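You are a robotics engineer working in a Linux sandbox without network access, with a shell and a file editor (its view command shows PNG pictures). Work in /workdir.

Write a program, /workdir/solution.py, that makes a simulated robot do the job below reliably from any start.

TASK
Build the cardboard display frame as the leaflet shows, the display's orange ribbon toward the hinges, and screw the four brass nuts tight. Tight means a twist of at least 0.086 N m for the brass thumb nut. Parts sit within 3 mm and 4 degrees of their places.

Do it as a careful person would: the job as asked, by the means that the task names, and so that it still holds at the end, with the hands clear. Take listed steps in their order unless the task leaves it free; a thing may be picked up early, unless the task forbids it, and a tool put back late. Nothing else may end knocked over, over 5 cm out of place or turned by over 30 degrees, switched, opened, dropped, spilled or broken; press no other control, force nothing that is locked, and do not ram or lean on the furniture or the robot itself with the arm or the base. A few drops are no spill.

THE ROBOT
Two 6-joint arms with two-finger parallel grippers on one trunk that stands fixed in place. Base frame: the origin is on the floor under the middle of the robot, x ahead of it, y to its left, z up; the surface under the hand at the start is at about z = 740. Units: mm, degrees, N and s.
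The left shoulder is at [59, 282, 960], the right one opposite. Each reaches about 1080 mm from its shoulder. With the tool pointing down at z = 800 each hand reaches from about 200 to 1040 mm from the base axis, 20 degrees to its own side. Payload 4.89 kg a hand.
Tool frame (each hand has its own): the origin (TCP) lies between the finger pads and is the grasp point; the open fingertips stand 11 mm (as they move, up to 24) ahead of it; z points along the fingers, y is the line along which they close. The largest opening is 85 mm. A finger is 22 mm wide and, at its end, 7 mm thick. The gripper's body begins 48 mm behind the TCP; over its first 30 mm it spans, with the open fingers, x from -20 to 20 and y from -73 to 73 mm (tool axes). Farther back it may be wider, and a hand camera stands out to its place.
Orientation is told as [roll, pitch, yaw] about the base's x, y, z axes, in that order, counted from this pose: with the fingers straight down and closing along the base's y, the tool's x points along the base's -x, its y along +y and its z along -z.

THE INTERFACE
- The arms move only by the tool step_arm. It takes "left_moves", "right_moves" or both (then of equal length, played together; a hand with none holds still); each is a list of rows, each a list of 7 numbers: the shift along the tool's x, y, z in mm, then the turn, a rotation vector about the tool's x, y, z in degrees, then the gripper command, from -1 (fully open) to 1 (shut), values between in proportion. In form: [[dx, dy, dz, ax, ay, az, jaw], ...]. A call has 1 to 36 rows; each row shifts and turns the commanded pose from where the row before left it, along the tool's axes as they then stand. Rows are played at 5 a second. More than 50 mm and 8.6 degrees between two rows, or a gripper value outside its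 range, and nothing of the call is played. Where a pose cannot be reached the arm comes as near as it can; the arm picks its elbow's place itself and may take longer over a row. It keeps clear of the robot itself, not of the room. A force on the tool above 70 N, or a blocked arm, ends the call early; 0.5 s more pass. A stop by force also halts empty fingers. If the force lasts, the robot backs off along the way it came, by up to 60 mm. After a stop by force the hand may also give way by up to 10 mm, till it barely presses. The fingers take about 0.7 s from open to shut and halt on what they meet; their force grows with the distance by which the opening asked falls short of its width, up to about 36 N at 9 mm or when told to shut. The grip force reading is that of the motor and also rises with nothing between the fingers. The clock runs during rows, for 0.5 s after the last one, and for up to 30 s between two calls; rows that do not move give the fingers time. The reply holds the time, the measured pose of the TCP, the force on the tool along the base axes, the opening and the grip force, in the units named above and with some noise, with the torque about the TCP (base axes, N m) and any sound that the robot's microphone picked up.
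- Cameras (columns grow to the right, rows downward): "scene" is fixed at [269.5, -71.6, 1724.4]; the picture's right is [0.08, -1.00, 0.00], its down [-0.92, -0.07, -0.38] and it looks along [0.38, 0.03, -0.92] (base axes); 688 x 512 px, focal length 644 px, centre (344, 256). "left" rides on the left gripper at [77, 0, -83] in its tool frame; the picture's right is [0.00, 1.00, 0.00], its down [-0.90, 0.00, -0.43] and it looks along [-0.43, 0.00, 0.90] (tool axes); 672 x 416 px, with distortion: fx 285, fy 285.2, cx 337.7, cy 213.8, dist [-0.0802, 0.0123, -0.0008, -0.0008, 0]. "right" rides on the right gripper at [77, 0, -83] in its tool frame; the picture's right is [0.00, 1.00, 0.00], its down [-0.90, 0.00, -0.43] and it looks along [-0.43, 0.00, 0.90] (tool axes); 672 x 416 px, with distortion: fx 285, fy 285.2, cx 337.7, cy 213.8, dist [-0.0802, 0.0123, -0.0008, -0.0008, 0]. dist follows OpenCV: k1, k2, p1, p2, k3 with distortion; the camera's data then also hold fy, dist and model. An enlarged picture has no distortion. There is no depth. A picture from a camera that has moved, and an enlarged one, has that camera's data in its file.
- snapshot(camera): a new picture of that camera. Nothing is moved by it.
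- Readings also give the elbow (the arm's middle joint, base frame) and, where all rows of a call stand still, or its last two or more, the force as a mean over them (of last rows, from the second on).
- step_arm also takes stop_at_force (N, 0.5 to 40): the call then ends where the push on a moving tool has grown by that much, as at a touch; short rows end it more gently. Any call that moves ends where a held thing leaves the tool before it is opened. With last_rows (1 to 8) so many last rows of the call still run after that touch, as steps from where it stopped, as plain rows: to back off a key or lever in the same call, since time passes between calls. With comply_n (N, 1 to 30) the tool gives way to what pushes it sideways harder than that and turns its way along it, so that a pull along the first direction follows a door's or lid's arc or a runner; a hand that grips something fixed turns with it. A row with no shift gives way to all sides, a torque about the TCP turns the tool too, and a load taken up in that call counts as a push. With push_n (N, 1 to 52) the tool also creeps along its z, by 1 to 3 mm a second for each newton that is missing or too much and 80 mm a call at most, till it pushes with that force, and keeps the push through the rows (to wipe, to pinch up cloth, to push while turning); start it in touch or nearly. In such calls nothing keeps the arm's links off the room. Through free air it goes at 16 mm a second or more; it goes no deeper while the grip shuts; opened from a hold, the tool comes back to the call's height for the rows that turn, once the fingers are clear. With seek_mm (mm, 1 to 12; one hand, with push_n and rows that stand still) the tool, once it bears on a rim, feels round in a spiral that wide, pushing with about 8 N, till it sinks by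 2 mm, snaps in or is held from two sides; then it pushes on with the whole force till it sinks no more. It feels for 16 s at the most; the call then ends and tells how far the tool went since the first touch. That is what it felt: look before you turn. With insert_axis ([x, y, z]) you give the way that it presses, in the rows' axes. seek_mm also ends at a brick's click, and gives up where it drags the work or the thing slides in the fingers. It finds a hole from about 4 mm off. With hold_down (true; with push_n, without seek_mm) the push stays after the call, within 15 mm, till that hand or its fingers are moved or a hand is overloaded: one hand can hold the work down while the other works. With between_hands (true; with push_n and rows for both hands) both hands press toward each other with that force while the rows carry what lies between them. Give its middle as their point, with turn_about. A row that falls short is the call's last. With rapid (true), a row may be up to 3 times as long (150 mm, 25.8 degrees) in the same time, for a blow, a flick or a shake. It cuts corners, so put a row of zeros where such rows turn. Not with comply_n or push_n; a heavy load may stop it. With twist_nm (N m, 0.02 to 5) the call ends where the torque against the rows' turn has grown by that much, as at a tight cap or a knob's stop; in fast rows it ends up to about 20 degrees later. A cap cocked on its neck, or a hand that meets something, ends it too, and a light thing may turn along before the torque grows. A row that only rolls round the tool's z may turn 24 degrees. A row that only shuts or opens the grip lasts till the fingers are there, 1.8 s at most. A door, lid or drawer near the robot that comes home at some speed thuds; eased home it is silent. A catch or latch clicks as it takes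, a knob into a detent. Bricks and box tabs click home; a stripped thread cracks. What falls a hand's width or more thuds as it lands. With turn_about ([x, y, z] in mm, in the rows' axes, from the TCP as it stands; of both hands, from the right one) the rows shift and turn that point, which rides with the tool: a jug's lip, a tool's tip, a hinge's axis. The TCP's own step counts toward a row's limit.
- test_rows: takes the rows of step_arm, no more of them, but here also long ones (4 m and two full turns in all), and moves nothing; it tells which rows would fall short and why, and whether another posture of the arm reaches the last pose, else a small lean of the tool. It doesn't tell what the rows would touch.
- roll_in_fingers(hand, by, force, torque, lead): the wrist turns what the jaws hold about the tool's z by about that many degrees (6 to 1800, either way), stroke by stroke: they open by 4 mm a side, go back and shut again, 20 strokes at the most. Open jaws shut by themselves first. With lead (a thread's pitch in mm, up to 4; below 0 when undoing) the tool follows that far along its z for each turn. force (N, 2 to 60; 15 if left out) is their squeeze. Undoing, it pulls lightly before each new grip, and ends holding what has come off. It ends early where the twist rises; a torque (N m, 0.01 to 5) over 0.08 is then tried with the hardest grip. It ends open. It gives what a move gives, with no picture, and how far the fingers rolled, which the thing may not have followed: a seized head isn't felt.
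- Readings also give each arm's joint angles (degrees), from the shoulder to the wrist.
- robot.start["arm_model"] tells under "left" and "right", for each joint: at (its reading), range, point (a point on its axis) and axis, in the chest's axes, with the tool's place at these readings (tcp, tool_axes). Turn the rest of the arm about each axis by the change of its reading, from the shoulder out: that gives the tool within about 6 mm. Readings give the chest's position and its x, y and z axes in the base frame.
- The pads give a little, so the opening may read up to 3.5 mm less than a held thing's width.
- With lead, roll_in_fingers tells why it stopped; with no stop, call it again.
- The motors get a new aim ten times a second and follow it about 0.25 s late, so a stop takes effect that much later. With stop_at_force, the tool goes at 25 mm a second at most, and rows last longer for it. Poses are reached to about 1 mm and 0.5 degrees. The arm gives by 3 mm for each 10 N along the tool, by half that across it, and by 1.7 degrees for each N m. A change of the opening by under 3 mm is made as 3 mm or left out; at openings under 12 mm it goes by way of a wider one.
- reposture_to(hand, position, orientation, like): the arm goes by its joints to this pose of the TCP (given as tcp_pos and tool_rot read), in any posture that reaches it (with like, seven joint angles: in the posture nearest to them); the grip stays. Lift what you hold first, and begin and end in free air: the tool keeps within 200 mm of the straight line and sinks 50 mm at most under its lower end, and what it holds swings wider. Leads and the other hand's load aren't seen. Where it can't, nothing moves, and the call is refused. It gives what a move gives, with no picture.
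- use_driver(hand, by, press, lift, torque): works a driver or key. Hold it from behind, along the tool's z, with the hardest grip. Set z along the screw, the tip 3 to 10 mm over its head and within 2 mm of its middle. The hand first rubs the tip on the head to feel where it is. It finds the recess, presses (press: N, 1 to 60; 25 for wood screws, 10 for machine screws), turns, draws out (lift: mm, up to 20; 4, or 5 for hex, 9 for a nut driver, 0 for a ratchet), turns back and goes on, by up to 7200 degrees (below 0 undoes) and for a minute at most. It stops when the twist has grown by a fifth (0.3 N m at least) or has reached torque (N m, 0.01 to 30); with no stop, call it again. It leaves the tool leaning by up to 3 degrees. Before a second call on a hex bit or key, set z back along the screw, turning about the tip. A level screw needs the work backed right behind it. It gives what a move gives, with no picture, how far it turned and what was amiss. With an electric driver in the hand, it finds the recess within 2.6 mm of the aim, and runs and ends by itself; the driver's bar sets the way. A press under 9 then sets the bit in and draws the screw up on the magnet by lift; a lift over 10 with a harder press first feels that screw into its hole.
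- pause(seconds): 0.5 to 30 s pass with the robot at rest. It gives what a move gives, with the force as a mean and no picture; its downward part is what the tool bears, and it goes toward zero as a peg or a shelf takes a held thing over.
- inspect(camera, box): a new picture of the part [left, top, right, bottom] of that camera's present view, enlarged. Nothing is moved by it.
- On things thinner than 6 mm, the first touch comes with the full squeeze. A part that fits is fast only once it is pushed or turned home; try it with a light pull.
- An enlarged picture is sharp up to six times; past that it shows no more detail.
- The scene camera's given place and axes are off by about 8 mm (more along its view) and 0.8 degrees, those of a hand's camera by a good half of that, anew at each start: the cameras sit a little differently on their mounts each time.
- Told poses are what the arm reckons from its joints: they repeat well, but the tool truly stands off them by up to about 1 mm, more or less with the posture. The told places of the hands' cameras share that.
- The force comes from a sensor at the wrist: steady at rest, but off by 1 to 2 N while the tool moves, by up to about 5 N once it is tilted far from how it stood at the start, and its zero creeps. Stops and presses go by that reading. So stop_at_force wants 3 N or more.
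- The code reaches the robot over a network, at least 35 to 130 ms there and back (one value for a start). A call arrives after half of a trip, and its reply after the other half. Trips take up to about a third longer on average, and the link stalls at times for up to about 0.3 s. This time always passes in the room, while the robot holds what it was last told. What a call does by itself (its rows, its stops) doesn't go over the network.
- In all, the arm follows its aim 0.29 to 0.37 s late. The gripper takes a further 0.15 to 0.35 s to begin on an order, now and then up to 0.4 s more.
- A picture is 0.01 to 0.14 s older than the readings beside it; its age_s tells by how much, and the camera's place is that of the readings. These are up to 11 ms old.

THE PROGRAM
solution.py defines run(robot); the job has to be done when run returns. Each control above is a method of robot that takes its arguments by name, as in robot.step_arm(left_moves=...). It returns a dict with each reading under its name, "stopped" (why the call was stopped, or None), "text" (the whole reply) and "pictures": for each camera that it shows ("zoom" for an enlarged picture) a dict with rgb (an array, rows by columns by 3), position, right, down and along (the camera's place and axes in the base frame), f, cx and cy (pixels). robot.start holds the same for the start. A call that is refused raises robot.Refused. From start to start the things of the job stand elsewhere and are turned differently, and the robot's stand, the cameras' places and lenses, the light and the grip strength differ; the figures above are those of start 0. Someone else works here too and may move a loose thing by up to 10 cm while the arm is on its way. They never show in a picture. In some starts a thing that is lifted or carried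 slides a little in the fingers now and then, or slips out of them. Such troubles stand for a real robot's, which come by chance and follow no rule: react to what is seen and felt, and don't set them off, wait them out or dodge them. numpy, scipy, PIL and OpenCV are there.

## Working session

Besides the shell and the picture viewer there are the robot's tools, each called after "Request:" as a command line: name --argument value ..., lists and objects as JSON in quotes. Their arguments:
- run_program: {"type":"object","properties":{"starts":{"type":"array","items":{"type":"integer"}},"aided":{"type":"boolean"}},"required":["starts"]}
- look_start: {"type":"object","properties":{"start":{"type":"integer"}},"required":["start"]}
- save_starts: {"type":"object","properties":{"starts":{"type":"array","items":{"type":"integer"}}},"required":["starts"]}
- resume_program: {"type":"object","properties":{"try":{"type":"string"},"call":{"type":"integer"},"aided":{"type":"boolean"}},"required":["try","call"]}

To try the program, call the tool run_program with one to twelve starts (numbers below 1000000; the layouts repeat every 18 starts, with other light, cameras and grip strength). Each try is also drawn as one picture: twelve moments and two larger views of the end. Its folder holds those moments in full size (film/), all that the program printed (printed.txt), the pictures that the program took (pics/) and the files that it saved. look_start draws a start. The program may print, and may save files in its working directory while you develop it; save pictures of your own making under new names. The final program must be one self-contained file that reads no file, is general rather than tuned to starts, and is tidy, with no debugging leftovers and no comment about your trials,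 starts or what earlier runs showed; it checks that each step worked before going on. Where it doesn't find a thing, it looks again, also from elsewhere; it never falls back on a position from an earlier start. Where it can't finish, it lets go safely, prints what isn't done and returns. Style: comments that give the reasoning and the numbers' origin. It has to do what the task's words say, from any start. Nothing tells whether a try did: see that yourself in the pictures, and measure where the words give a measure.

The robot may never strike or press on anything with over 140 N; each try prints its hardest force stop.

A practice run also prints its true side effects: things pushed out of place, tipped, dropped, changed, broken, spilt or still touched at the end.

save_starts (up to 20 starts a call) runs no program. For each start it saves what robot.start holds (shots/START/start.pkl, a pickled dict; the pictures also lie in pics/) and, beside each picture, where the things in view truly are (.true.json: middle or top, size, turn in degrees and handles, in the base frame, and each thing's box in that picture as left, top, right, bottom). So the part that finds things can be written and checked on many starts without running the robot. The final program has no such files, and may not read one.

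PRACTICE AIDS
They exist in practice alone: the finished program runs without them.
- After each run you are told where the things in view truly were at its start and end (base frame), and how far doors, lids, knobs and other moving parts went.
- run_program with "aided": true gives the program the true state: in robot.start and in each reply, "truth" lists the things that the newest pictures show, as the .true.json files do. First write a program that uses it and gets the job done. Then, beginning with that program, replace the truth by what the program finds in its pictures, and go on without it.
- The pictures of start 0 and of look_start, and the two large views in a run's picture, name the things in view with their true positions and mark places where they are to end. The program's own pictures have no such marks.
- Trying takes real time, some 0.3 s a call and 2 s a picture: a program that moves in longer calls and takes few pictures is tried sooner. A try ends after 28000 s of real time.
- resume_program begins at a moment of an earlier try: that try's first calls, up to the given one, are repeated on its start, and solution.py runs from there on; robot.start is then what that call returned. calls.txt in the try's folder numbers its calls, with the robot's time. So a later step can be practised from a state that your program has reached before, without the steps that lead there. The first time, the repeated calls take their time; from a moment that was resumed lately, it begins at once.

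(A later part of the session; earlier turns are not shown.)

Request:
run_program --starts '[1008,1009,1010,1011,1012,1013,1014,1015,1016,1017,1018,1019]'

```text
start 1008: the program ran to its end; ended at 1070 s after 651 calls; force stops 0; side effects: none; picture: runs/053_start1008/film.png
truly, at the start (base frame, mm): oak back plate middle [609.0, 59.0, 756.0], turned -46.0 degrees; brown spacer sheet middle [417.0, 120.0, 754.0], turned -44.0 degrees; brown spacer sheet middle [837.0, 38.0, 754.0], turned -41.0 degrees; white frame sheet middle [767.0, -47.0, 754.0], turned -42.0 degrees; white frame sheet middle [495.0, 198.0, 754.0], turned -44.0 degrees; green bezel sheet middle [651.0, 231.0, 751.0], turned -35.0 degrees; display panel middle [627.0, -181.0, 747.0], turned 171.0 degrees; brass thumb nut middle [540.0, 353.0, 746.0], turned 153.0 degrees; brass thumb nut middle [526.0, -104.0, 746.0], turned 105.0 degrees; brass thumb nut middle [669.0, -103.0, 746.0], turned -126.0 degrees; brass thumb nut middle [737.0, 123.0, 746.0], turned -85.0 degrees; peg strip middle [552.0, -7.0, 747.0], turned -45.0 degrees; sheet rest middle [495.0, 198.0, 746.0], turned -45.0 degrees; mailer left inner wall middle [839.0, -238.0, 741.0], turned to 0.0 degrees (shut 90.0, open 0.0); sheet rest middle [802.0, -5.0, 746.0], turned -40.0 degrees; frame leaflet middle [865.0, 291.0, 873.0], turned -44.0 degrees
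truly, at the end (base frame, mm): oak back plate middle [612.0, 56.0, 756.0], turned -46.0 degrees; brown spacer sheet middle [607.0, 51.0, 752.0], turned -46.0 degrees; brown spacer sheet middle [607.0, 51.0, 749.0], turned -46.0 degrees; white frame sheet middle [607.0, 51.0, 759.0], turned -47.0 degrees; white frame sheet middle [607.0, 51.0, 756.0], turned -47.0 degrees; green bezel sheet middle [606.0, 51.0, 763.0], turned -47.0 degrees; display panel middle [607.0, 51.0, 754.0], turned -46.0 degrees; brass thumb nut middle [676.0, 23.0, 771.0], turned 153.0 degrees; brass thumb nut middle [582.0, 121.0, 771.0], turned 166.0 degrees; brass thumb nut middle [537.0, 79.0, 771.0], turned 93.0 degrees; brass thumb nut middle [631.0, -20.0, 771.0], turned 12.0 degrees; sheet rest middle [495.0, 198.0, 746.0], turned -45.0 degrees
truly, parts that move: mailer left inner wall turns from 90 (shut) to 0 (open) degrees: 0 at the start, 0 to 0 on the way, 0 at the end; mailer left wall top turns from 90 (shut) to 0 (open) degrees: 0 at the start, 0 to 0 on the way, 0 at the end; mailer left front ear turns from 90 (shut) to 0 (open) degrees: -0 at the start, -0 to -0 on the way, -0 at the end
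The frame is built and its four nuts are tight.

start 1009: the program ran to its end; ended at 1140 s after 752 calls; force stops 0; side effects: none; picture: runs/053_start1009/film.png
truly, at the start (base frame, mm): oak back plate middle [665.0, 36.0, 756.0], turned -28.0 degrees; brown spacer sheet middle [453.0, 85.0, 754.0], turned -44.0 degrees; brown spacer sheet middle [781.0, -123.0, 754.0], turned -39.0 degrees; white frame sheet middle [713.0, -210.0, 754.0], turned -40.0 degrees; white frame sheet middle [530.0, 163.0, 754.0], turned -44.0 degrees; green bezel sheet middle [608.0, 240.0, 754.0], turned -45.0 degrees; display panel middle [855.0, 46.0, 747.0], turned 139.0 degrees; brass thumb nut middle [735.0, 103.0, 746.0], turned 146.0 degrees; brass thumb nut middle [578.0, -82.0, 746.0], turned 42.0 degrees; brass thumb nut middle [521.0, -76.0, 746.0], turned -151.0 degrees; brass thumb nut middle [726.0, 165.0, 746.0], turned -103.0 degrees; sheet rest middle [530.0, 163.0, 746.0], turned -45.0 degrees; frame leaflet middle [885.0, 243.0, 873.0], turned -42.0 degrees; peg strip middle [587.0, -42.0, 747.0], turned -45.0 degrees; sheet rest middle [747.0, -166.0, 746.0], turned -38.0 degrees; mailer left inner wall middle [874.0, -273.0, 741.0], turned to 0.0 degrees (shut 90.0, open 0.0)
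truly, at the end (base frame, mm): oak back plate middle [667.0, 40.0, 756.0], turned -31.0 degrees; brown spacer sheet middle [663.0, 33.0, 749.0], turned -31.0 degrees; brown spacer sheet middle [663.0, 33.0, 752.0], turned -31.0 degrees; white frame sheet middle [663.0, 33.0, 756.0], turned -31.0 degrees; white frame sheet middle [663.0, 33.0, 759.0], turned -31.0 degrees; green bezel sheet middle [663.0, 33.0, 763.0], turned -31.0 degrees; display panel middle [663.0, 33.0, 754.0], turned -31.0 degrees; brass thumb nut middle [705.0, -29.0, 771.0], turned -119.0 degrees; brass thumb nut middle [589.0, 42.0, 771.0], turned 171.0 degrees; brass thumb nut middle [621.0, 95.0, 771.0], turned -25.0 degrees; brass thumb nut middle [737.0, 24.0, 771.0], turned -105.0 degrees; sheet rest middle [530.0, 163.0, 746.0], turned -45.0 degrees
truly, parts that move: mailer left inner wall turns from 90 (shut) to 0 (open) degrees: 0 at the start, 0 to 0 on the way, 0 at the end; mailer left wall top turns from 90 (shut) to 0 (open) degrees: 0 at the start, 0 to 0 on the way, 0 at the end; mailer left outer wall turns from 90 (shut) to 0 (open) degrees: -0 at the start, -0 to -0 on the way, -0 at the end; mailer left front ear turns from 90 (shut) to 0 (open) degrees: -0 at the start, -0 to -0 on the way, -0 at the end
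Noticed: no nut lies where one seemed to be.
The frame is built and its four nuts are tight.

start 1010: the program ran to its end; ended at 1313 s after 800 calls; force stops 0; side effects: none; picture: runs/053_start1010/film.png
truly, at the start (base frame, mm): oak back plate middle [665.0, -120.0, 756.0], turned -43.0 degrees; brown spacer sheet middle [461.0, -44.0, 754.0], turned -47.0 degrees; brown spacer sheet middle [849.0, -206.0, 754.0], turned -41.0 degrees; white frame sheet middle [778.0, -291.0, 754.0], turned -42.0 degrees; white frame sheet middle [544.0, 28.0, 754.0], turned -48.0 degrees; green bezel sheet middle [627.0, 101.0, 754.0], turned -48.0 degrees; display panel middle [749.0, -6.0, 747.0], turned -19.0 degrees; brass thumb nut middle [634.0, -223.0, 754.0], turned 126.0 degrees; brass thumb nut middle [636.0, -323.0, 746.0], turned -16.0 degrees; brass thumb nut middle [651.0, -287.0, 746.0], turned -31.0 degrees; brass thumb nut middle [491.0, -187.0, 746.0], turned -136.0 degrees; sheet rest middle [544.0, 28.0, 746.0], turned -49.0 degrees; frame leaflet middle [886.0, 104.0, 873.0], turned -47.0 degrees; mailer left front ear middle [869.0, -532.0, 741.0], turned to -0.0 degrees (shut 90.0, open 0.0); mailer left inner wall middle [874.0, -414.0, 741.0], turned to 0.0 degrees (shut 90.0, open 0.0); mailer left wall top middle [898.0, -439.0, 741.0], turned to 0.0 degrees (shut 90.0, open 0.0)
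truly, at the end (base frame, mm): oak back plate middle [664.0, -121.0, 756.0], turned -48.0 degrees; brown spacer sheet middle [658.0, -126.0, 749.0], turned -48.0 degrees; brown spacer sheet middle [658.0, -126.0, 752.0], turned -48.0 degrees; white frame sheet middle [658.0, -126.0, 756.0], turned -48.0 degrees; white frame sheet middle [658.0, -126.0, 759.0], turned -48.0 degrees; green bezel sheet middle [658.0, -126.0, 763.0], turned -48.0 degrees; display panel middle [658.0, -125.0, 754.0], turned -48.0 degrees; brass thumb nut middle [727.0, -156.0, 771.0], turned -52.0 degrees; brass thumb nut middle [681.0, -197.0, 771.0], turned 88.0 degrees; brass thumb nut middle [590.0, -96.0, 771.0], turned 64.0 degrees; brass thumb nut middle [636.0, -55.0, 771.0], turned -16.0 degrees; door middle [475.0, 758.0, 999.0], turned to 0.0 degrees (shut 0.0, open 100.0); peg strip middle [575.0, -185.0, 747.0], turned -40.0 degrees
truly, parts that move: mailer left front ear turns from 90 (shut) to 0 (open) degrees: -0 at the start, -0 to -0 on the way, -0 at the end; mailer left inner wall turns from 90 (shut) to 0 (open) degrees: 0 at the start, 0 to 0 on the way, 0 at the end; mailer left wall top turns from 90 (shut) to 0 (open) degrees: 0 at the start, 0 to 0 on the way, 0 at the end; door turns from 0 (shut) to 100 (open) degrees: 0 at the start, 0 to 0 on the way, 0 at the end; mailer left outer wall turns from 90 (shut) to 0 (open) degrees: -0 at the start, -0 to -0 on the way, -0 at the end
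Noticed: a nut does not come tight.
The frame is built and its four nuts are tight.

start 1011: the program ran to its end; ended at 1074 s after 718 calls; force stops 0; side effects: none; picture: runs/053_start1011/film.png
truly, at the start (base frame, mm): oak back plate middle [721.0, 32.0, 756.0], turned -43.0 degrees; brown spacer sheet middle [523.0, 85.0, 754.0], turned -43.0 degrees; brown spacer sheet middle [902.0, -60.0, 754.0], turned -46.0 degrees; white frame sheet middle [824.0, -138.0, 754.0], turned -47.0 degrees; white frame sheet middle [601.0, 163.0, 754.0], turned -44.0 degrees; green bezel sheet middle [679.0, 240.0, 754.0], turned -45.0 degrees; display panel middle [797.0, 112.0, 747.0], turned -43.0 degrees; brass thumb nut middle [624.0, -90.0, 746.0], turned -107.0 degrees; brass thumb nut middle [921.0, 59.0, 746.0], turned -93.0 degrees; brass thumb nut middle [697.0, -148.0, 746.0], turned 146.0 degrees; brass thumb nut middle [678.0, -188.0, 746.0], turned -58.0 degrees; peg strip middle [658.0, -42.0, 747.0], turned -45.0 degrees; sheet rest middle [601.0, 163.0, 746.0], turned -45.0 degrees; sheet rest middle [863.0, -99.0, 746.0], turned -45.0 degrees; mailer left inner wall middle [945.0, -273.0, 741.0], turned to 0.0 degrees (shut 90.0, open 0.0)
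truly, at the end (base frame, mm): oak back plate middle [722.0, 33.0, 756.0], turned -45.0 degrees; brown spacer sheet middle [716.0, 27.0, 752.0], turned -45.0 degrees; brown spacer sheet middle [716.0, 27.0, 749.0], turned -45.0 degrees; white frame sheet middle [716.0, 27.0, 759.0], turned -45.0 degrees; white frame sheet middle [716.0, 27.0, 756.0], turned -45.0 degrees; green bezel sheet middle [716.0, 27.0, 763.0], turned -45.0 degrees; display panel middle [716.0, 27.0, 754.0], turned -45.0 degrees; brass thumb nut middle [786.0, 1.0, 771.0], turned 12.0 degrees; brass thumb nut middle [743.0, -43.0, 771.0], turned 8.0 degrees; brass thumb nut middle [646.0, 53.0, 771.0], turned -106.0 degrees; brass thumb nut middle [690.0, 97.0, 771.0], turned 97.0 degrees; sheet rest middle [601.0, 163.0, 746.0], turned -45.0 degrees; door lever middle [750.0, 695.0, 1021.0], turned to -0.0 degrees (shut 0.0, open 40.0)
truly, parts that move: mailer left inner wall turns from 90 (shut) to 0 (open) degrees: 0 at the start, 0 to 0 on the way, 0 at the end; door lever turns from 0 (shut) to 40 (open) degrees: -0 at the start, -0 to -0 on the way, -0 at the end; mailer left wall top turns from 90 (shut) to 0 (open) degrees: 0 at the start, 0 to 0 on the way, 0 at the end; mailer left front ear turns from 90 (shut) to 0 (open) degrees: -0 at the start, -0 to -0 on the way, -0 at the end
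Noticed: no nut lies where one seemed to be.
The frame is built and its four nuts are tight.

start 1012: the program ran to its end; ended at 452 s after 422 calls; force stops 0; side effects: none; picture: runs/053_start1012/film.png
truly, at the start (base frame, mm): oak back plate middle [628.0, -64.0, 756.0], turned -44.0 degrees; brown spacer sheet middle [426.0, -8.0, 754.0], turned -47.0 degrees; brown spacer sheet middle [837.0, -128.0, 754.0], turned -41.0 degrees; white frame sheet middle [766.0, -211.0, 754.0], turned -42.0 degrees; white frame sheet middle [509.0, 65.0, 754.0], turned -47.0 degrees; green bezel sheet middle [591.0, 138.0, 754.0], turned -48.0 degrees; display panel middle [725.0, 6.0, 747.0], turned -54.0 degrees; brass thumb nut middle [479.0, -165.0, 746.0], turned -100.0 degrees; brass thumb nut middle [394.0, -105.0, 746.0], turned -57.0 degrees; brass thumb nut middle [712.0, -272.0, 746.0], turned -60.0 degrees; brass thumb nut middle [624.0, -311.0, 746.0], turned -87.0 degrees; frame leaflet middle [826.0, 136.0, 873.0], turned -46.0 degrees; sheet rest middle [509.0, 65.0, 746.0], turned -48.0 degrees; mailer left inner wall middle [839.0, -379.0, 741.0], turned to 0.0 degrees (shut 90.0, open 0.0); peg strip middle [552.0, -148.0, 747.0], turned -45.0 degrees; mailer left wall top middle [863.0, -403.0, 741.0], turned to 0.0 degrees (shut 90.0, open 0.0)
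truly, at the end (base frame, mm): oak back plate middle [628.0, -64.0, 756.0], turned -44.0 degrees; brown spacer sheet middle [623.0, -69.0, 749.0], turned -44.0 degrees; brown spacer sheet middle [622.0, -69.0, 752.0], turned -44.0 degrees; white frame sheet middle [623.0, -69.0, 759.0], turned -44.0 degrees; white frame sheet middle [623.0, -70.0, 756.0], turned -44.0 degrees; green bezel sheet middle [632.0, -32.0, 763.0], turned -44.0 degrees; display panel middle [622.0, -69.0, 754.0], turned -44.0 degrees; brass thumb nut middle [479.0, -165.0, 746.0], turned -100.0 degrees; brass thumb nut middle [394.0, -105.0, 746.0], turned -57.0 degrees; brass thumb nut middle [712.0, -272.0, 746.0], turned -60.0 degrees; brass thumb nut middle [624.0, -311.0, 746.0], turned -87.0 degrees; door middle [440.0, 793.0, 999.0], turned to 0.0 degrees (shut 0.0, open 100.0); peg strip middle [552.0, -148.0, 747.0], turned -45.0 degrees
truly, parts that move: mailer left inner wall turns from 90 (shut) to 0 (open) degrees: 0 at the start, 0 to 0 on the way, 0 at the end; mailer left wall top turns from 90 (shut) to 0 (open) degrees: 0 at the start, 0 to 0 on the way, 0 at the end; door turns from 0 (shut) to 100 (open) degrees: 0 at the start, 0 to 0 on the way, 0 at the end; mailer left front ear turns from 90 (shut) to 0 (open) degrees: -0 at the start, -0 to -0 on the way, -0 at the end
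Noticed: the left hand did not get to [637. -83. 817.] (stopped in row 5 (left hand): the held thing left the tool; the commanded pose is now the measured one).
Noticed: the right hand did not get to [635. -82. 817.] (stopped in row 13 (right hand): the held thing left the tool; the commanded pose is now the measured one).
Noticed: the stack does not show where and as it should.
Noticed: the stack does not show where and as it should.
Noticed: the stack does not show where and as it should.
Noticed: the stack does not show where and as it should.
Noticed: the stack does not show where and as it should.
Noticed: the stack does not show where and as it should.
Noticed: the stack does not show where and as it should.
Noticed: the stack does not show where and as it should.
Noticed: the stack does not show where and as it should.
Not done: lay the green bezel, screw 4 of the nuts tight.

start 1013: the program ran to its end; ended at 1189 s after 808 calls; force stops 0; side effects: none; picture: runs/053_start1013/film.png
truly, at the start (base frame, mm): oak back plate middle [661.0, 52.0, 756.0], turned -45.0 degrees; brown spacer sheet middle [453.0, 85.0, 754.0], turned -44.0 degrees; brown spacer sheet middle [831.0, -60.0, 754.0], turned -46.0 degrees; white frame sheet middle [753.0, -138.0, 754.0], turned -47.0 degrees; white frame sheet middle [530.0, 163.0, 754.0], turned -44.0 degrees; green bezel sheet middle [608.0, 240.0, 754.0], turned -45.0 degrees; display panel middle [753.0, 109.0, 747.0], turned -36.0 degrees; brass thumb nut middle [369.0, 75.0, 746.0], turned -40.0 degrees; brass thumb nut middle [663.0, -208.0, 746.0], turned -57.0 degrees; brass thumb nut middle [633.0, -114.0, 748.0], turned -98.0 degrees; brass thumb nut middle [914.0, -43.0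, 746.0], turned -109.0 degrees; peg strip middle [587.0, -42.0, 747.0], turned -45.0 degrees; sheet rest middle [792.0, -99.0, 746.0], turned -45.0 degrees; sheet rest middle [530.0, 163.0, 746.0], turned -45.0 degrees; mailer left inner wall middle [874.0, -273.0, 741.0], turned to 0.0 degrees (shut 90.0, open 0.0); mailer left wall top middle [898.0, -297.0, 741.0], turned to 0.0 degrees (shut 90.0, open 0.0)
truly, at the end (base frame, mm): oak back plate middle [660.0, 51.0, 756.0], turned -48.0 degrees; brown spacer sheet middle [654.0, 45.0, 752.0], turned -48.0 degrees; brown spacer sheet middle [654.0, 46.0, 749.0], turned -48.0 degrees; white frame sheet middle [654.0, 45.0, 759.0], turned -48.0 degrees; white frame sheet middle [654.0, 45.0, 756.0], turned -48.0 degrees; green bezel sheet middle [653.0, 46.0, 763.0], turned -49.0 degrees; display panel middle [655.0, 45.0, 754.0], turned -48.0 degrees; brass thumb nut middle [676.0, -26.0, 771.0], turned 171.0 degrees; brass thumb nut middle [632.0, 117.0, 771.0], turned 57.0 degrees; brass thumb nut middle [722.0, 16.0, 771.0], turned 15.0 degrees; brass thumb nut middle [585.0, 76.0, 771.0], turned 17.0 degrees; sheet rest middle [530.0, 163.0, 746.0], turned -45.0 degrees
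truly, parts that move: mailer left inner wall turns from 90 (shut) to 0 (open) degrees: 0 at the start, 0 to 0 on the way, 0 at the end; mailer left wall top turns from 90 (shut) to 0 (open) degrees: 0 at the start, 0 to 0 on the way, 0 at the end; mailer left front ear turns from 90 (shut) to 0 (open) degrees: -0 at the start, -0 to -0 on the way, -0 at the end; mailer left back ear turns from 90 (shut) to 0 (open) degrees: 0 at the start, 0 to 0 on the way, 0 at the end; mailer left lid wing turns from 90 (shut) to 0 (open) degrees: 0 at the start, 0 to 0 on the way, 0 at the end
Noticed: the display does not go down into its place.
The frame is built and its four nuts are tight.

start 1014: the program ran to its end; ended at 1001 s after 657 calls; force stops 0; side effects: none; picture: runs/053_start1014/film.png
truly, at the start (base frame, mm): oak back plate middle [701.0, -11.0, 756.0], turned -52.0 degrees; brown spacer sheet middle [495.0, 46.0, 754.0], turned -42.0 degrees; brown spacer sheet middle [852.0, -108.0, 754.0], turned -45.0 degrees; white frame sheet middle [775.0, -187.0, 754.0], turned -46.0 degrees; white frame sheet middle [570.0, 126.0, 754.0], turned -42.0 degrees; green bezel sheet middle [646.0, 206.0, 754.0], turned -43.0 degrees; display panel middle [803.0, 79.0, 747.0], turned 147.0 degrees; brass thumb nut middle [646.0, -202.0, 746.0], turned -19.0 degrees; brass thumb nut middle [537.0, -65.0, 746.0], turned 35.0 degrees; brass thumb nut middle [565.0, -87.0, 746.0], turned -83.0 degrees; brass thumb nut middle [521.0, -111.0, 746.0], turned 3.0 degrees; sheet rest middle [570.0, 126.0, 746.0], turned -43.0 degrees; sheet rest middle [814.0, -148.0, 746.0], turned -44.0 degrees; peg strip middle [622.0, -78.0, 747.0], turned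 -45.0 degrees; mailer left inner wall middle [909.0, -308.0, 741.0], turned to 0.0 degrees (shut 90.0, open 0.0); frame leaflet middle [900.0, 221.0, 873.0], turned -48.0 degrees
truly, at the end (base frame, mm): oak back plate middle [703.0, -16.0, 756.0], turned -55.0 degrees; brown spacer sheet middle [697.0, -20.0, 749.0], turned -55.0 degrees; brown spacer sheet middle [697.0, -20.0, 752.0], turned -55.0 degrees; white frame sheet middle [697.0, -21.0, 756.0], turned -55.0 degrees; white frame sheet middle [697.0, -21.0, 759.0], turned -55.0 degrees; green bezel sheet middle [697.0, -21.0, 763.0], turned -54.0 degrees; display panel middle [697.0, -21.0, 754.0], turned -54.0 degrees; brass thumb nut middle [710.0, -94.0, 771.0], turned -169.0 degrees; brass thumb nut middle [632.0, 17.0, 771.0], turned 132.0 degrees; brass thumb nut middle [682.0, 53.0, 771.0], turned 22.0 degrees; brass thumb nut middle [761.0, -58.0, 771.0], turned 106.0 degrees; door middle [511.0, 864.0, 999.0], turned to 0.0 degrees (shut 0.0, open 100.0)
truly, parts that move: mailer left inner wall turns from 90 (shut) to 0 (open) degrees: 0 at the start, 0 to 0 on the way, 0 at the end; mailer left wall top turns from 90 (shut) to 0 (open) degrees: 0 at the start, 0 to 0 on the way, 0 at the end; door turns from 0 (shut) to 100 (open) degrees: 0 at the start, 0 to 0 on the way, 0 at the end
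The frame is built and its four nuts are tight.

start 1015: the program ran to its end; ended at 980 s after 651 calls; force stops 0; side effects: none; picture: runs/053_start1015/film.png
truly, at the start (base frame, mm): oak back plate middle [730.0, 33.0, 756.0], turned -37.0 degrees; brown spacer sheet middle [516.0, 92.0, 754.0], turned -44.0 degrees; brown spacer sheet middle [930.0, -32.0, 754.0], turned -48.0 degrees; white frame sheet middle [849.0, -107.0, 754.0], turned -49.0 degrees; white frame sheet middle [595.0, 169.0, 754.0], turned -44.0 degrees; green bezel sheet middle [673.0, 246.0, 754.0], turned -45.0 degrees; display panel middle [811.0, 139.0, 747.0], turned -37.0 degrees; brass thumb nut middle [654.0, -118.0, 746.0], turned -140.0 degrees; brass thumb nut middle [711.0, -154.0, 746.0], turned -45.0 degrees; brass thumb nut middle [547.0, -44.0, 746.0], turned -76.0 degrees; brass thumb nut middle [581.0, -72.0, 746.0], turned 152.0 degrees; peg strip middle [658.0, -42.0, 747.0], turned -45.0 degrees; frame leaflet middle [910.0, 258.0, 873.0], turned -44.0 degrees; sheet rest middle [595.0, 169.0, 746.0], turned -45.0 degrees; sheet rest middle [889.0, -69.0, 746.0], turned -47.0 degrees
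truly, at the end (base frame, mm): oak back plate middle [730.0, 31.0, 756.0], turned -40.0 degrees; brown spacer sheet middle [725.0, 25.0, 749.0], turned -40.0 degrees; brown spacer sheet middle [725.0, 25.0, 752.0], turned -40.0 degrees; white frame sheet middle [724.0, 26.0, 759.0], turned -40.0 degrees; white frame sheet middle [724.0, 25.0, 756.0], turned -40.0 degrees; green bezel sheet middle [725.0, 25.0, 763.0], turned -40.0 degrees; display panel middle [725.0, 25.0, 754.0], turned -40.0 degrees; brass thumb nut middle [692.0, 92.0, 771.0], turned 50.0 degrees; brass thumb nut middle [652.0, 45.0, 771.0], turned 142.0 degrees; brass thumb nut middle [757.0, -42.0, 771.0], turned 39.0 degrees; brass thumb nut middle [796.0, 5.0, 771.0], turned -96.0 degrees; sheet rest middle [595.0, 169.0, 746.0], turned -45.0 degrees
truly, parts that move: mailer left inner wall turns from 90 (shut) to 0 (open) degrees: 0 at the start, 0 to 0 on the way, 0 at the end; mailer left wall top turns from 90 (shut) to 0 (open) degrees: 0 at the start, 0 to 0 on the way, 0 at the end
The frame is built and its four nuts are tight.

start 1016: the program ran to its end; ended at 1107 s after 706 calls; force stops 0; side effects: none; picture: runs/053_start1016/film.png
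truly, at the start (base frame, mm): oak back plate middle [660.0, -40.0, 756.0], turned -45.0 degrees; brown spacer sheet middle [447.0, 16.0, 754.0], turned -49.0 degrees; brown spacer sheet middle [853.0, -95.0, 754.0], turned -46.0 degrees; white frame sheet middle [776.0, -173.0, 754.0], turned -47.0 degrees; white frame sheet middle [532.0, 86.0, 754.0], turned -49.0 degrees; green bezel sheet middle [617.0, 156.0, 754.0], turned -50.0 degrees; display panel middle [735.0, 24.0, 747.0], turned -39.0 degrees; brass thumb nut middle [674.0, -177.0, 746.0], turned 77.0 degrees; brass thumb nut middle [600.0, -216.0, 746.0], turned 9.0 degrees; brass thumb nut middle [590.0, -85.0, 746.0], turned 120.0 degrees; brass thumb nut middle [487.0, -112.0, 746.0], turned -148.0 degrees; peg strip middle [587.0, -113.0, 747.0], turned -45.0 degrees; sheet rest middle [532.0, 86.0, 746.0], turned -50.0 degrees; frame leaflet middle [915.0, 122.0, 873.0], turned -49.0 degrees; sheet rest middle [814.0, -134.0, 746.0], turned -45.0 degrees; mailer left inner wall middle [874.0, -344.0, 741.0], turned to 0.0 degrees (shut 90.0, open 0.0)
truly, at the end (base frame, mm): oak back plate middle [661.0, -43.0, 756.0], turned -46.0 degrees; brown spacer sheet middle [656.0, -48.0, 749.0], turned -46.0 degrees; brown spacer sheet middle [656.0, -48.0, 752.0], turned -46.0 degrees; white frame sheet middle [656.0, -48.0, 759.0], turned -46.0 degrees; white frame sheet middle [655.0, -49.0, 756.0], turned -46.0 degrees; green bezel sheet middle [655.0, -48.0, 763.0], turned -46.0 degrees; display panel middle [656.0, -48.0, 754.0], turned -46.0 degrees; brass thumb nut middle [630.0, 23.0, 771.0], turned -127.0 degrees; brass thumb nut middle [725.0, -76.0, 771.0], turned 82.0 degrees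; brass thumb nut middle [680.0, -119.0, 771.0], turned -172.0 degrees; brass thumb nut middle [586.0, -20.0, 771.0], turned -24.0 degrees; door middle [475.0, 829.0, 999.0], turned to 0.0 degrees (shut 0.0, open 100.0)
truly, parts that move: mailer left inner wall turns from 90 (shut) to 0 (open) degrees: 0 at the start, 0 to 0 on the way, 0 at the end; door turns from 0 (shut) to 100 (open) degrees: 0 at the start, 0 to 0 on the way, 0 at the end; mailer left wall top turns from 90 (shut) to 0 (open) degrees: 0 at the start, 0 to 0 on the way, 0 at the end
Noticed: no nut lies where one seemed to be.
The frame is built and its four nuts are tight.

start 1017: the program ran to its end; ended at 1077 s after 677 calls; force stops 0; side effects: none; picture: runs/053_start1017/film.png
truly, at the start (base frame, mm): oak back plate middle [693.0, 137.0, 756.0], turned -36.0 degrees; brown spacer sheet middle [457.0, 163.0, 754.0], turned -44.0 degrees; brown spacer sheet middle [854.0, 38.0, 754.0], turned -44.0 degrees; white frame sheet middle [780.0, -43.0, 754.0], turned -45.0 degrees; white frame sheet middle [535.0, 241.0, 754.0], turned -44.0 degrees; green bezel sheet middle [692.0, 305.0, 753.0], turned -42.0 degrees; display panel middle [773.0, 224.0, 747.0], turned -39.0 degrees; brass thumb nut middle [663.0, -36.0, 746.0], turned 137.0 degrees; brass thumb nut middle [695.0, -81.0, 746.0], turned 115.0 degrees; brass thumb nut middle [613.0, -28.0, 746.0], turned -48.0 degrees; brass thumb nut middle [545.0, 30.0, 746.0], turned 164.0 degrees; sheet rest middle [535.0, 241.0, 746.0], turned -45.0 degrees; peg strip middle [622.0, 64.0, 747.0], turned -45.0 degrees; sheet rest middle [817.0, -3.0, 746.0], turned -43.0 degrees
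truly, at the end (base frame, mm): oak back plate middle [692.0, 135.0, 756.0], turned -40.0 degrees; brown spacer sheet middle [687.0, 129.0, 752.0], turned -40.0 degrees; brown spacer sheet middle [687.0, 129.0, 749.0], turned -40.0 degrees; white frame sheet middle [687.0, 129.0, 756.0], turned -40.0 degrees; white frame sheet middle [687.0, 128.0, 759.0], turned -40.0 degrees; green bezel sheet middle [687.0, 129.0, 763.0], turned -40.0 degrees; display panel middle [687.0, 129.0, 754.0], turned -40.0 degrees; brass thumb nut middle [759.0, 109.0, 771.0], turned -162.0 degrees; brass thumb nut middle [654.0, 196.0, 771.0], turned -163.0 degrees; brass thumb nut middle [615.0, 148.0, 771.0], turned 22.0 degrees; brass thumb nut middle [720.0, 62.0, 771.0], turned -74.0 degrees; sheet rest middle [535.0, 241.0, 746.0], turned -45.0 degrees
truly, parts that move: mailer left inner wall turns from 90 (shut) to 0 (open) degrees: 0 at the start, 0 to 0 on the way, 0 at the end; mailer left wall top turns from 90 (shut) to 0 (open) degrees: 0 at the start, 0 to 0 on the way, 0 at the end
Noticed: the green bezel is no longer where it was seen.
The frame is built and its four nuts are tight.

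start 1018: the program ran to its end; ended at 1101 s after 745 calls; force stops 0; side effects: none; picture: runs/053_start1018/film.png
truly, at the start (base frame, mm): oak back plate middle [730.0, 30.0, 756.0], turned -45.0 degrees; brown spacer sheet middle [539.0, 88.0, 754.0], turned -44.0 degrees; brown spacer sheet middle [890.0, -83.0, 754.0], turned -52.0 degrees; white frame sheet middle [804.0, -152.0, 754.0], turned -53.0 degrees; white frame sheet middle [617.0, 166.0, 754.0], turned -44.0 degrees; green bezel sheet middle [746.0, 186.0, 754.0], turned 145.0 degrees; display panel middle [806.0, 106.0, 747.0], turned -42.0 degrees; brass thumb nut middle [910.0, 45.0, 746.0], turned -15.0 degrees; brass thumb nut middle [564.0, -30.0, 746.0], turned -43.0 degrees; brass thumb nut middle [617.0, -108.0, 746.0], turned 40.0 degrees; brass thumb nut middle [601.0, -64.0, 746.0], turned 83.0 degrees; sheet rest middle [617.0, 166.0, 746.0], turned -45.0 degrees; peg strip middle [658.0, -42.0, 747.0], turned -45.0 degrees; sheet rest middle [847.0, -118.0, 746.0], turned -51.0 degrees
truly, at the end (base frame, mm): oak back plate middle [731.0, 30.0, 756.0], turned -47.0 degrees; brown spacer sheet middle [726.0, 25.0, 749.0], turned -47.0 degrees; brown spacer sheet middle [726.0, 25.0, 752.0], turned -47.0 degrees; white frame sheet middle [726.0, 25.0, 759.0], turned -47.0 degrees; white frame sheet middle [726.0, 24.0, 756.0], turned -47.0 degrees; green bezel sheet middle [726.0, 25.0, 763.0], turned 133.0 degrees; display panel middle [726.0, 24.0, 754.0], turned -47.0 degrees; brass thumb nut middle [750.0, -46.0, 771.0], turned 62.0 degrees; brass thumb nut middle [701.0, 95.0, 771.0], turned 89.0 degrees; brass thumb nut middle [795.0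, -4.0, 771.0], turned 136.0 degrees; brass thumb nut middle [656.0, 52.0, 771.0], turned -146.0 degrees; sheet rest middle [617.0, 166.0, 746.0], turned -45.0 degrees
truly, parts that move: mailer left inner wall turns from 90 (shut) to 0 (open) degrees: 0 at the start, 0 to 0 on the way, 0 at the end; mailer left wall top turns from 90 (shut) to 0 (open) degrees: 0 at the start, 0 to 0 on the way, 0 at the end
Noticed: the nut is no longer where it was seen.
Noticed: the left hand cannot get a view of [1018.  269.  752.].
The frame is built and its four nuts are tight.

start 1019: the program ran to its end; ended at 1086 s after 732 calls; force stops 0; side effects: none; picture: runs/053_start1019/film.png
truly, at the start (base frame, mm): oak back plate middle [645.0, 102.0, 756.0], turned -41.0 degrees; brown spacer sheet middle [434.0, 147.0, 754.0], turned -44.0 degrees; brown spacer sheet middle [840.0, 10.0, 754.0], turned -44.0 degrees; white frame sheet middle [765.0, -70.0, 754.0], turned -45.0 degrees; white frame sheet middle [512.0, 224.0, 754.0], turned -45.0 degrees; green bezel sheet middle [702.0, 231.0, 755.0], turned -51.0 degrees; display panel middle [735.0, 177.0, 747.0], turned -42.0 degrees; brass thumb nut middle [645.0, 330.0, 746.0], turned 32.0 degrees; brass thumb nut middle [840.0, 143.0, 746.0], turned -45.0 degrees; brass thumb nut middle [582.0, -11.0, 754.0], turned 100.0 degrees; brass thumb nut middle [685.0, -107.0, 746.0], turned 40.0 degrees; peg strip middle [543.0, 5.0, 747.0], turned -29.0 degrees; sheet rest middle [512.0, 224.0, 746.0], turned -46.0 degrees; sheet rest middle [802.0, -30.0, 746.0], turned -43.0 degrees; frame leaflet middle [888.0, 309.0, 873.0], turned -52.0 degrees; mailer left inner wall middle [874.0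, -202.0, 741.0], turned to 0.0 degrees (shut 90.0, open 0.0)
truly, at the end (base frame, mm): oak back plate middle [645.0, 103.0, 756.0], turned -42.0 degrees; brown spacer sheet middle [640.0, 97.0, 749.0], turned -42.0 degrees; brown spacer sheet middle [640.0, 98.0, 752.0], turned -43.0 degrees; white frame sheet middle [641.0, 98.0, 756.0], turned -42.0 degrees; white frame sheet middle [641.0, 98.0, 759.0], turned -42.0 degrees; green bezel sheet middle [640.0, 98.0, 763.0], turned -42.0 degrees; display panel middle [640.0, 98.0, 754.0], turned -43.0 degrees; brass thumb nut middle [711.0, 75.0, 771.0], turned 93.0 degrees; brass thumb nut middle [669.0, 29.0, 771.0], turned 49.0 degrees; brass thumb nut middle [569.0, 120.0, 771.0], turned -77.0 degrees; brass thumb nut middle [611.0, 166.0, 771.0], turned 145.0 degrees; sheet rest middle [512.0, 224.0, 746.0], turned -46.0 degrees
truly, parts that move: mailer left inner wall turns from 90 (shut) to 0 (open) degrees: 0 at the start, 0 to 0 on the way, 0 at the end; mailer left wall top turns from 90 (shut) to 0 (open) degrees: 0 at the start, 0 to 0 on the way, 0 at the end; mailer left outer wall turns from 90 (shut) to 0 (open) degrees: -0 at the start, -0 to -0 on the way, -0 at the end
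The display is not to be seen; it may lie under another part.
The frame is built and its four nuts are tight.
```

```bash
cd /workdir; d=runs/053_start1012; ls $d; tail -75 $d/calls.txt | tr '\n' ';'; ls $d/pics | grep png | tail -40 | tr '\n' ' '
```

```text
calls.txt
film
film.png
pics
printed.txt
solution.py
348 395.9 s inspect;349 396.0 s inspect;350 396.4 s inspect;351 396.4 s inspect;352 398.1 s step_arm;353 399.1 s step_arm;354 400.8 s step_arm;355 401.7 s step_arm;356 402.6 s step_arm;357 403.6 s pause;358 403.7 s inspect;359 403.9 s inspect;360 403.9 s inspect;361 404.3 s inspect;362 404.3 s inspect;363 406.1 s step_arm;364 407.0 s step_arm;365 408.7 s step_arm;366 409.6 s step_arm;367 410.5 s step_arm;368 411.6 s pause;369 411.6 s inspect;370 411.9 s inspect;371 411.9 s inspect;372 412.3 s inspect;373 412.3 s inspect;374 414.1 s step_arm;375 415.0 s step_arm;376 416.7 s step_arm;377 417.6 s step_arm;378 418.5 s step_arm;379 419.5 s pause;380 419.6 s inspect;381 419.8 s inspect;382 419.9 s inspect;383 420.2 s inspect;384 420.3 s inspect;385 422.0 s step_arm;386 422.9 s step_arm;387 424.6 s step_arm;388 425.6 s step_arm;389 426.6 s step_arm;390 427.6 s pause;391 427.6 s inspect;392 427.8 s inspect;393 427.9 s inspect;394 428.2 s inspect;395 428.3 s inspect;396 430.0 s step_arm;397 430.9 s step_arm;398 432.6 s step_arm;399 433.5 s step_arm;400 434.4 s step_arm;401 435.4 s pause;402 435.5 s inspect;403 435.7 s inspect;404 435.8 s inspect;405 436.1 s inspect;406 436.1 s inspect;407 437.9 s step_arm;408 438.8 s step_arm;409 440.5 s step_arm;410 441.4 s step_arm;411 442.3 s step_arm;412 443.3 s pause;413 443.4 s inspect;414 443.6 s inspect;415 443.6 s inspect;416 444.0 s inspect;417 444.0 s inspect;418 445.8 s step_arm;419 446.7 s step_arm;420 448.4 s step_arm;421 449.3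 s step_arm;422 452.4 s step_arm;375_zoom.png 376_zoom.png 377_zoom.png 378_zoom.png 379_zoom.png 386_zoom.png 387_zoom.png 388_zoom.png 389_zoom.png 390_zoom.png 398_zoom.png 399_zoom.png 400_zoom.png 401_zoom.png 402_zoom.png 409_zoom.png 410_zoom.png 411_zoom.png 412_zoom.png 413_zoom.png 420_zoom.png 421_zoom.png 422_zoom.png 423_zoom.png 424_zoom.png 432_zoom.png 433_zoom.png 434_zoom.png 435_zoom.png 436_zoom.png 443_zoom.png 444_zoom.png 445_zoom.png 446_zoom.png 447_zoom.png 454_zoom.png 455_zoom.png 456_zoom.png 457_zoom.png 458_zoom.png 
```

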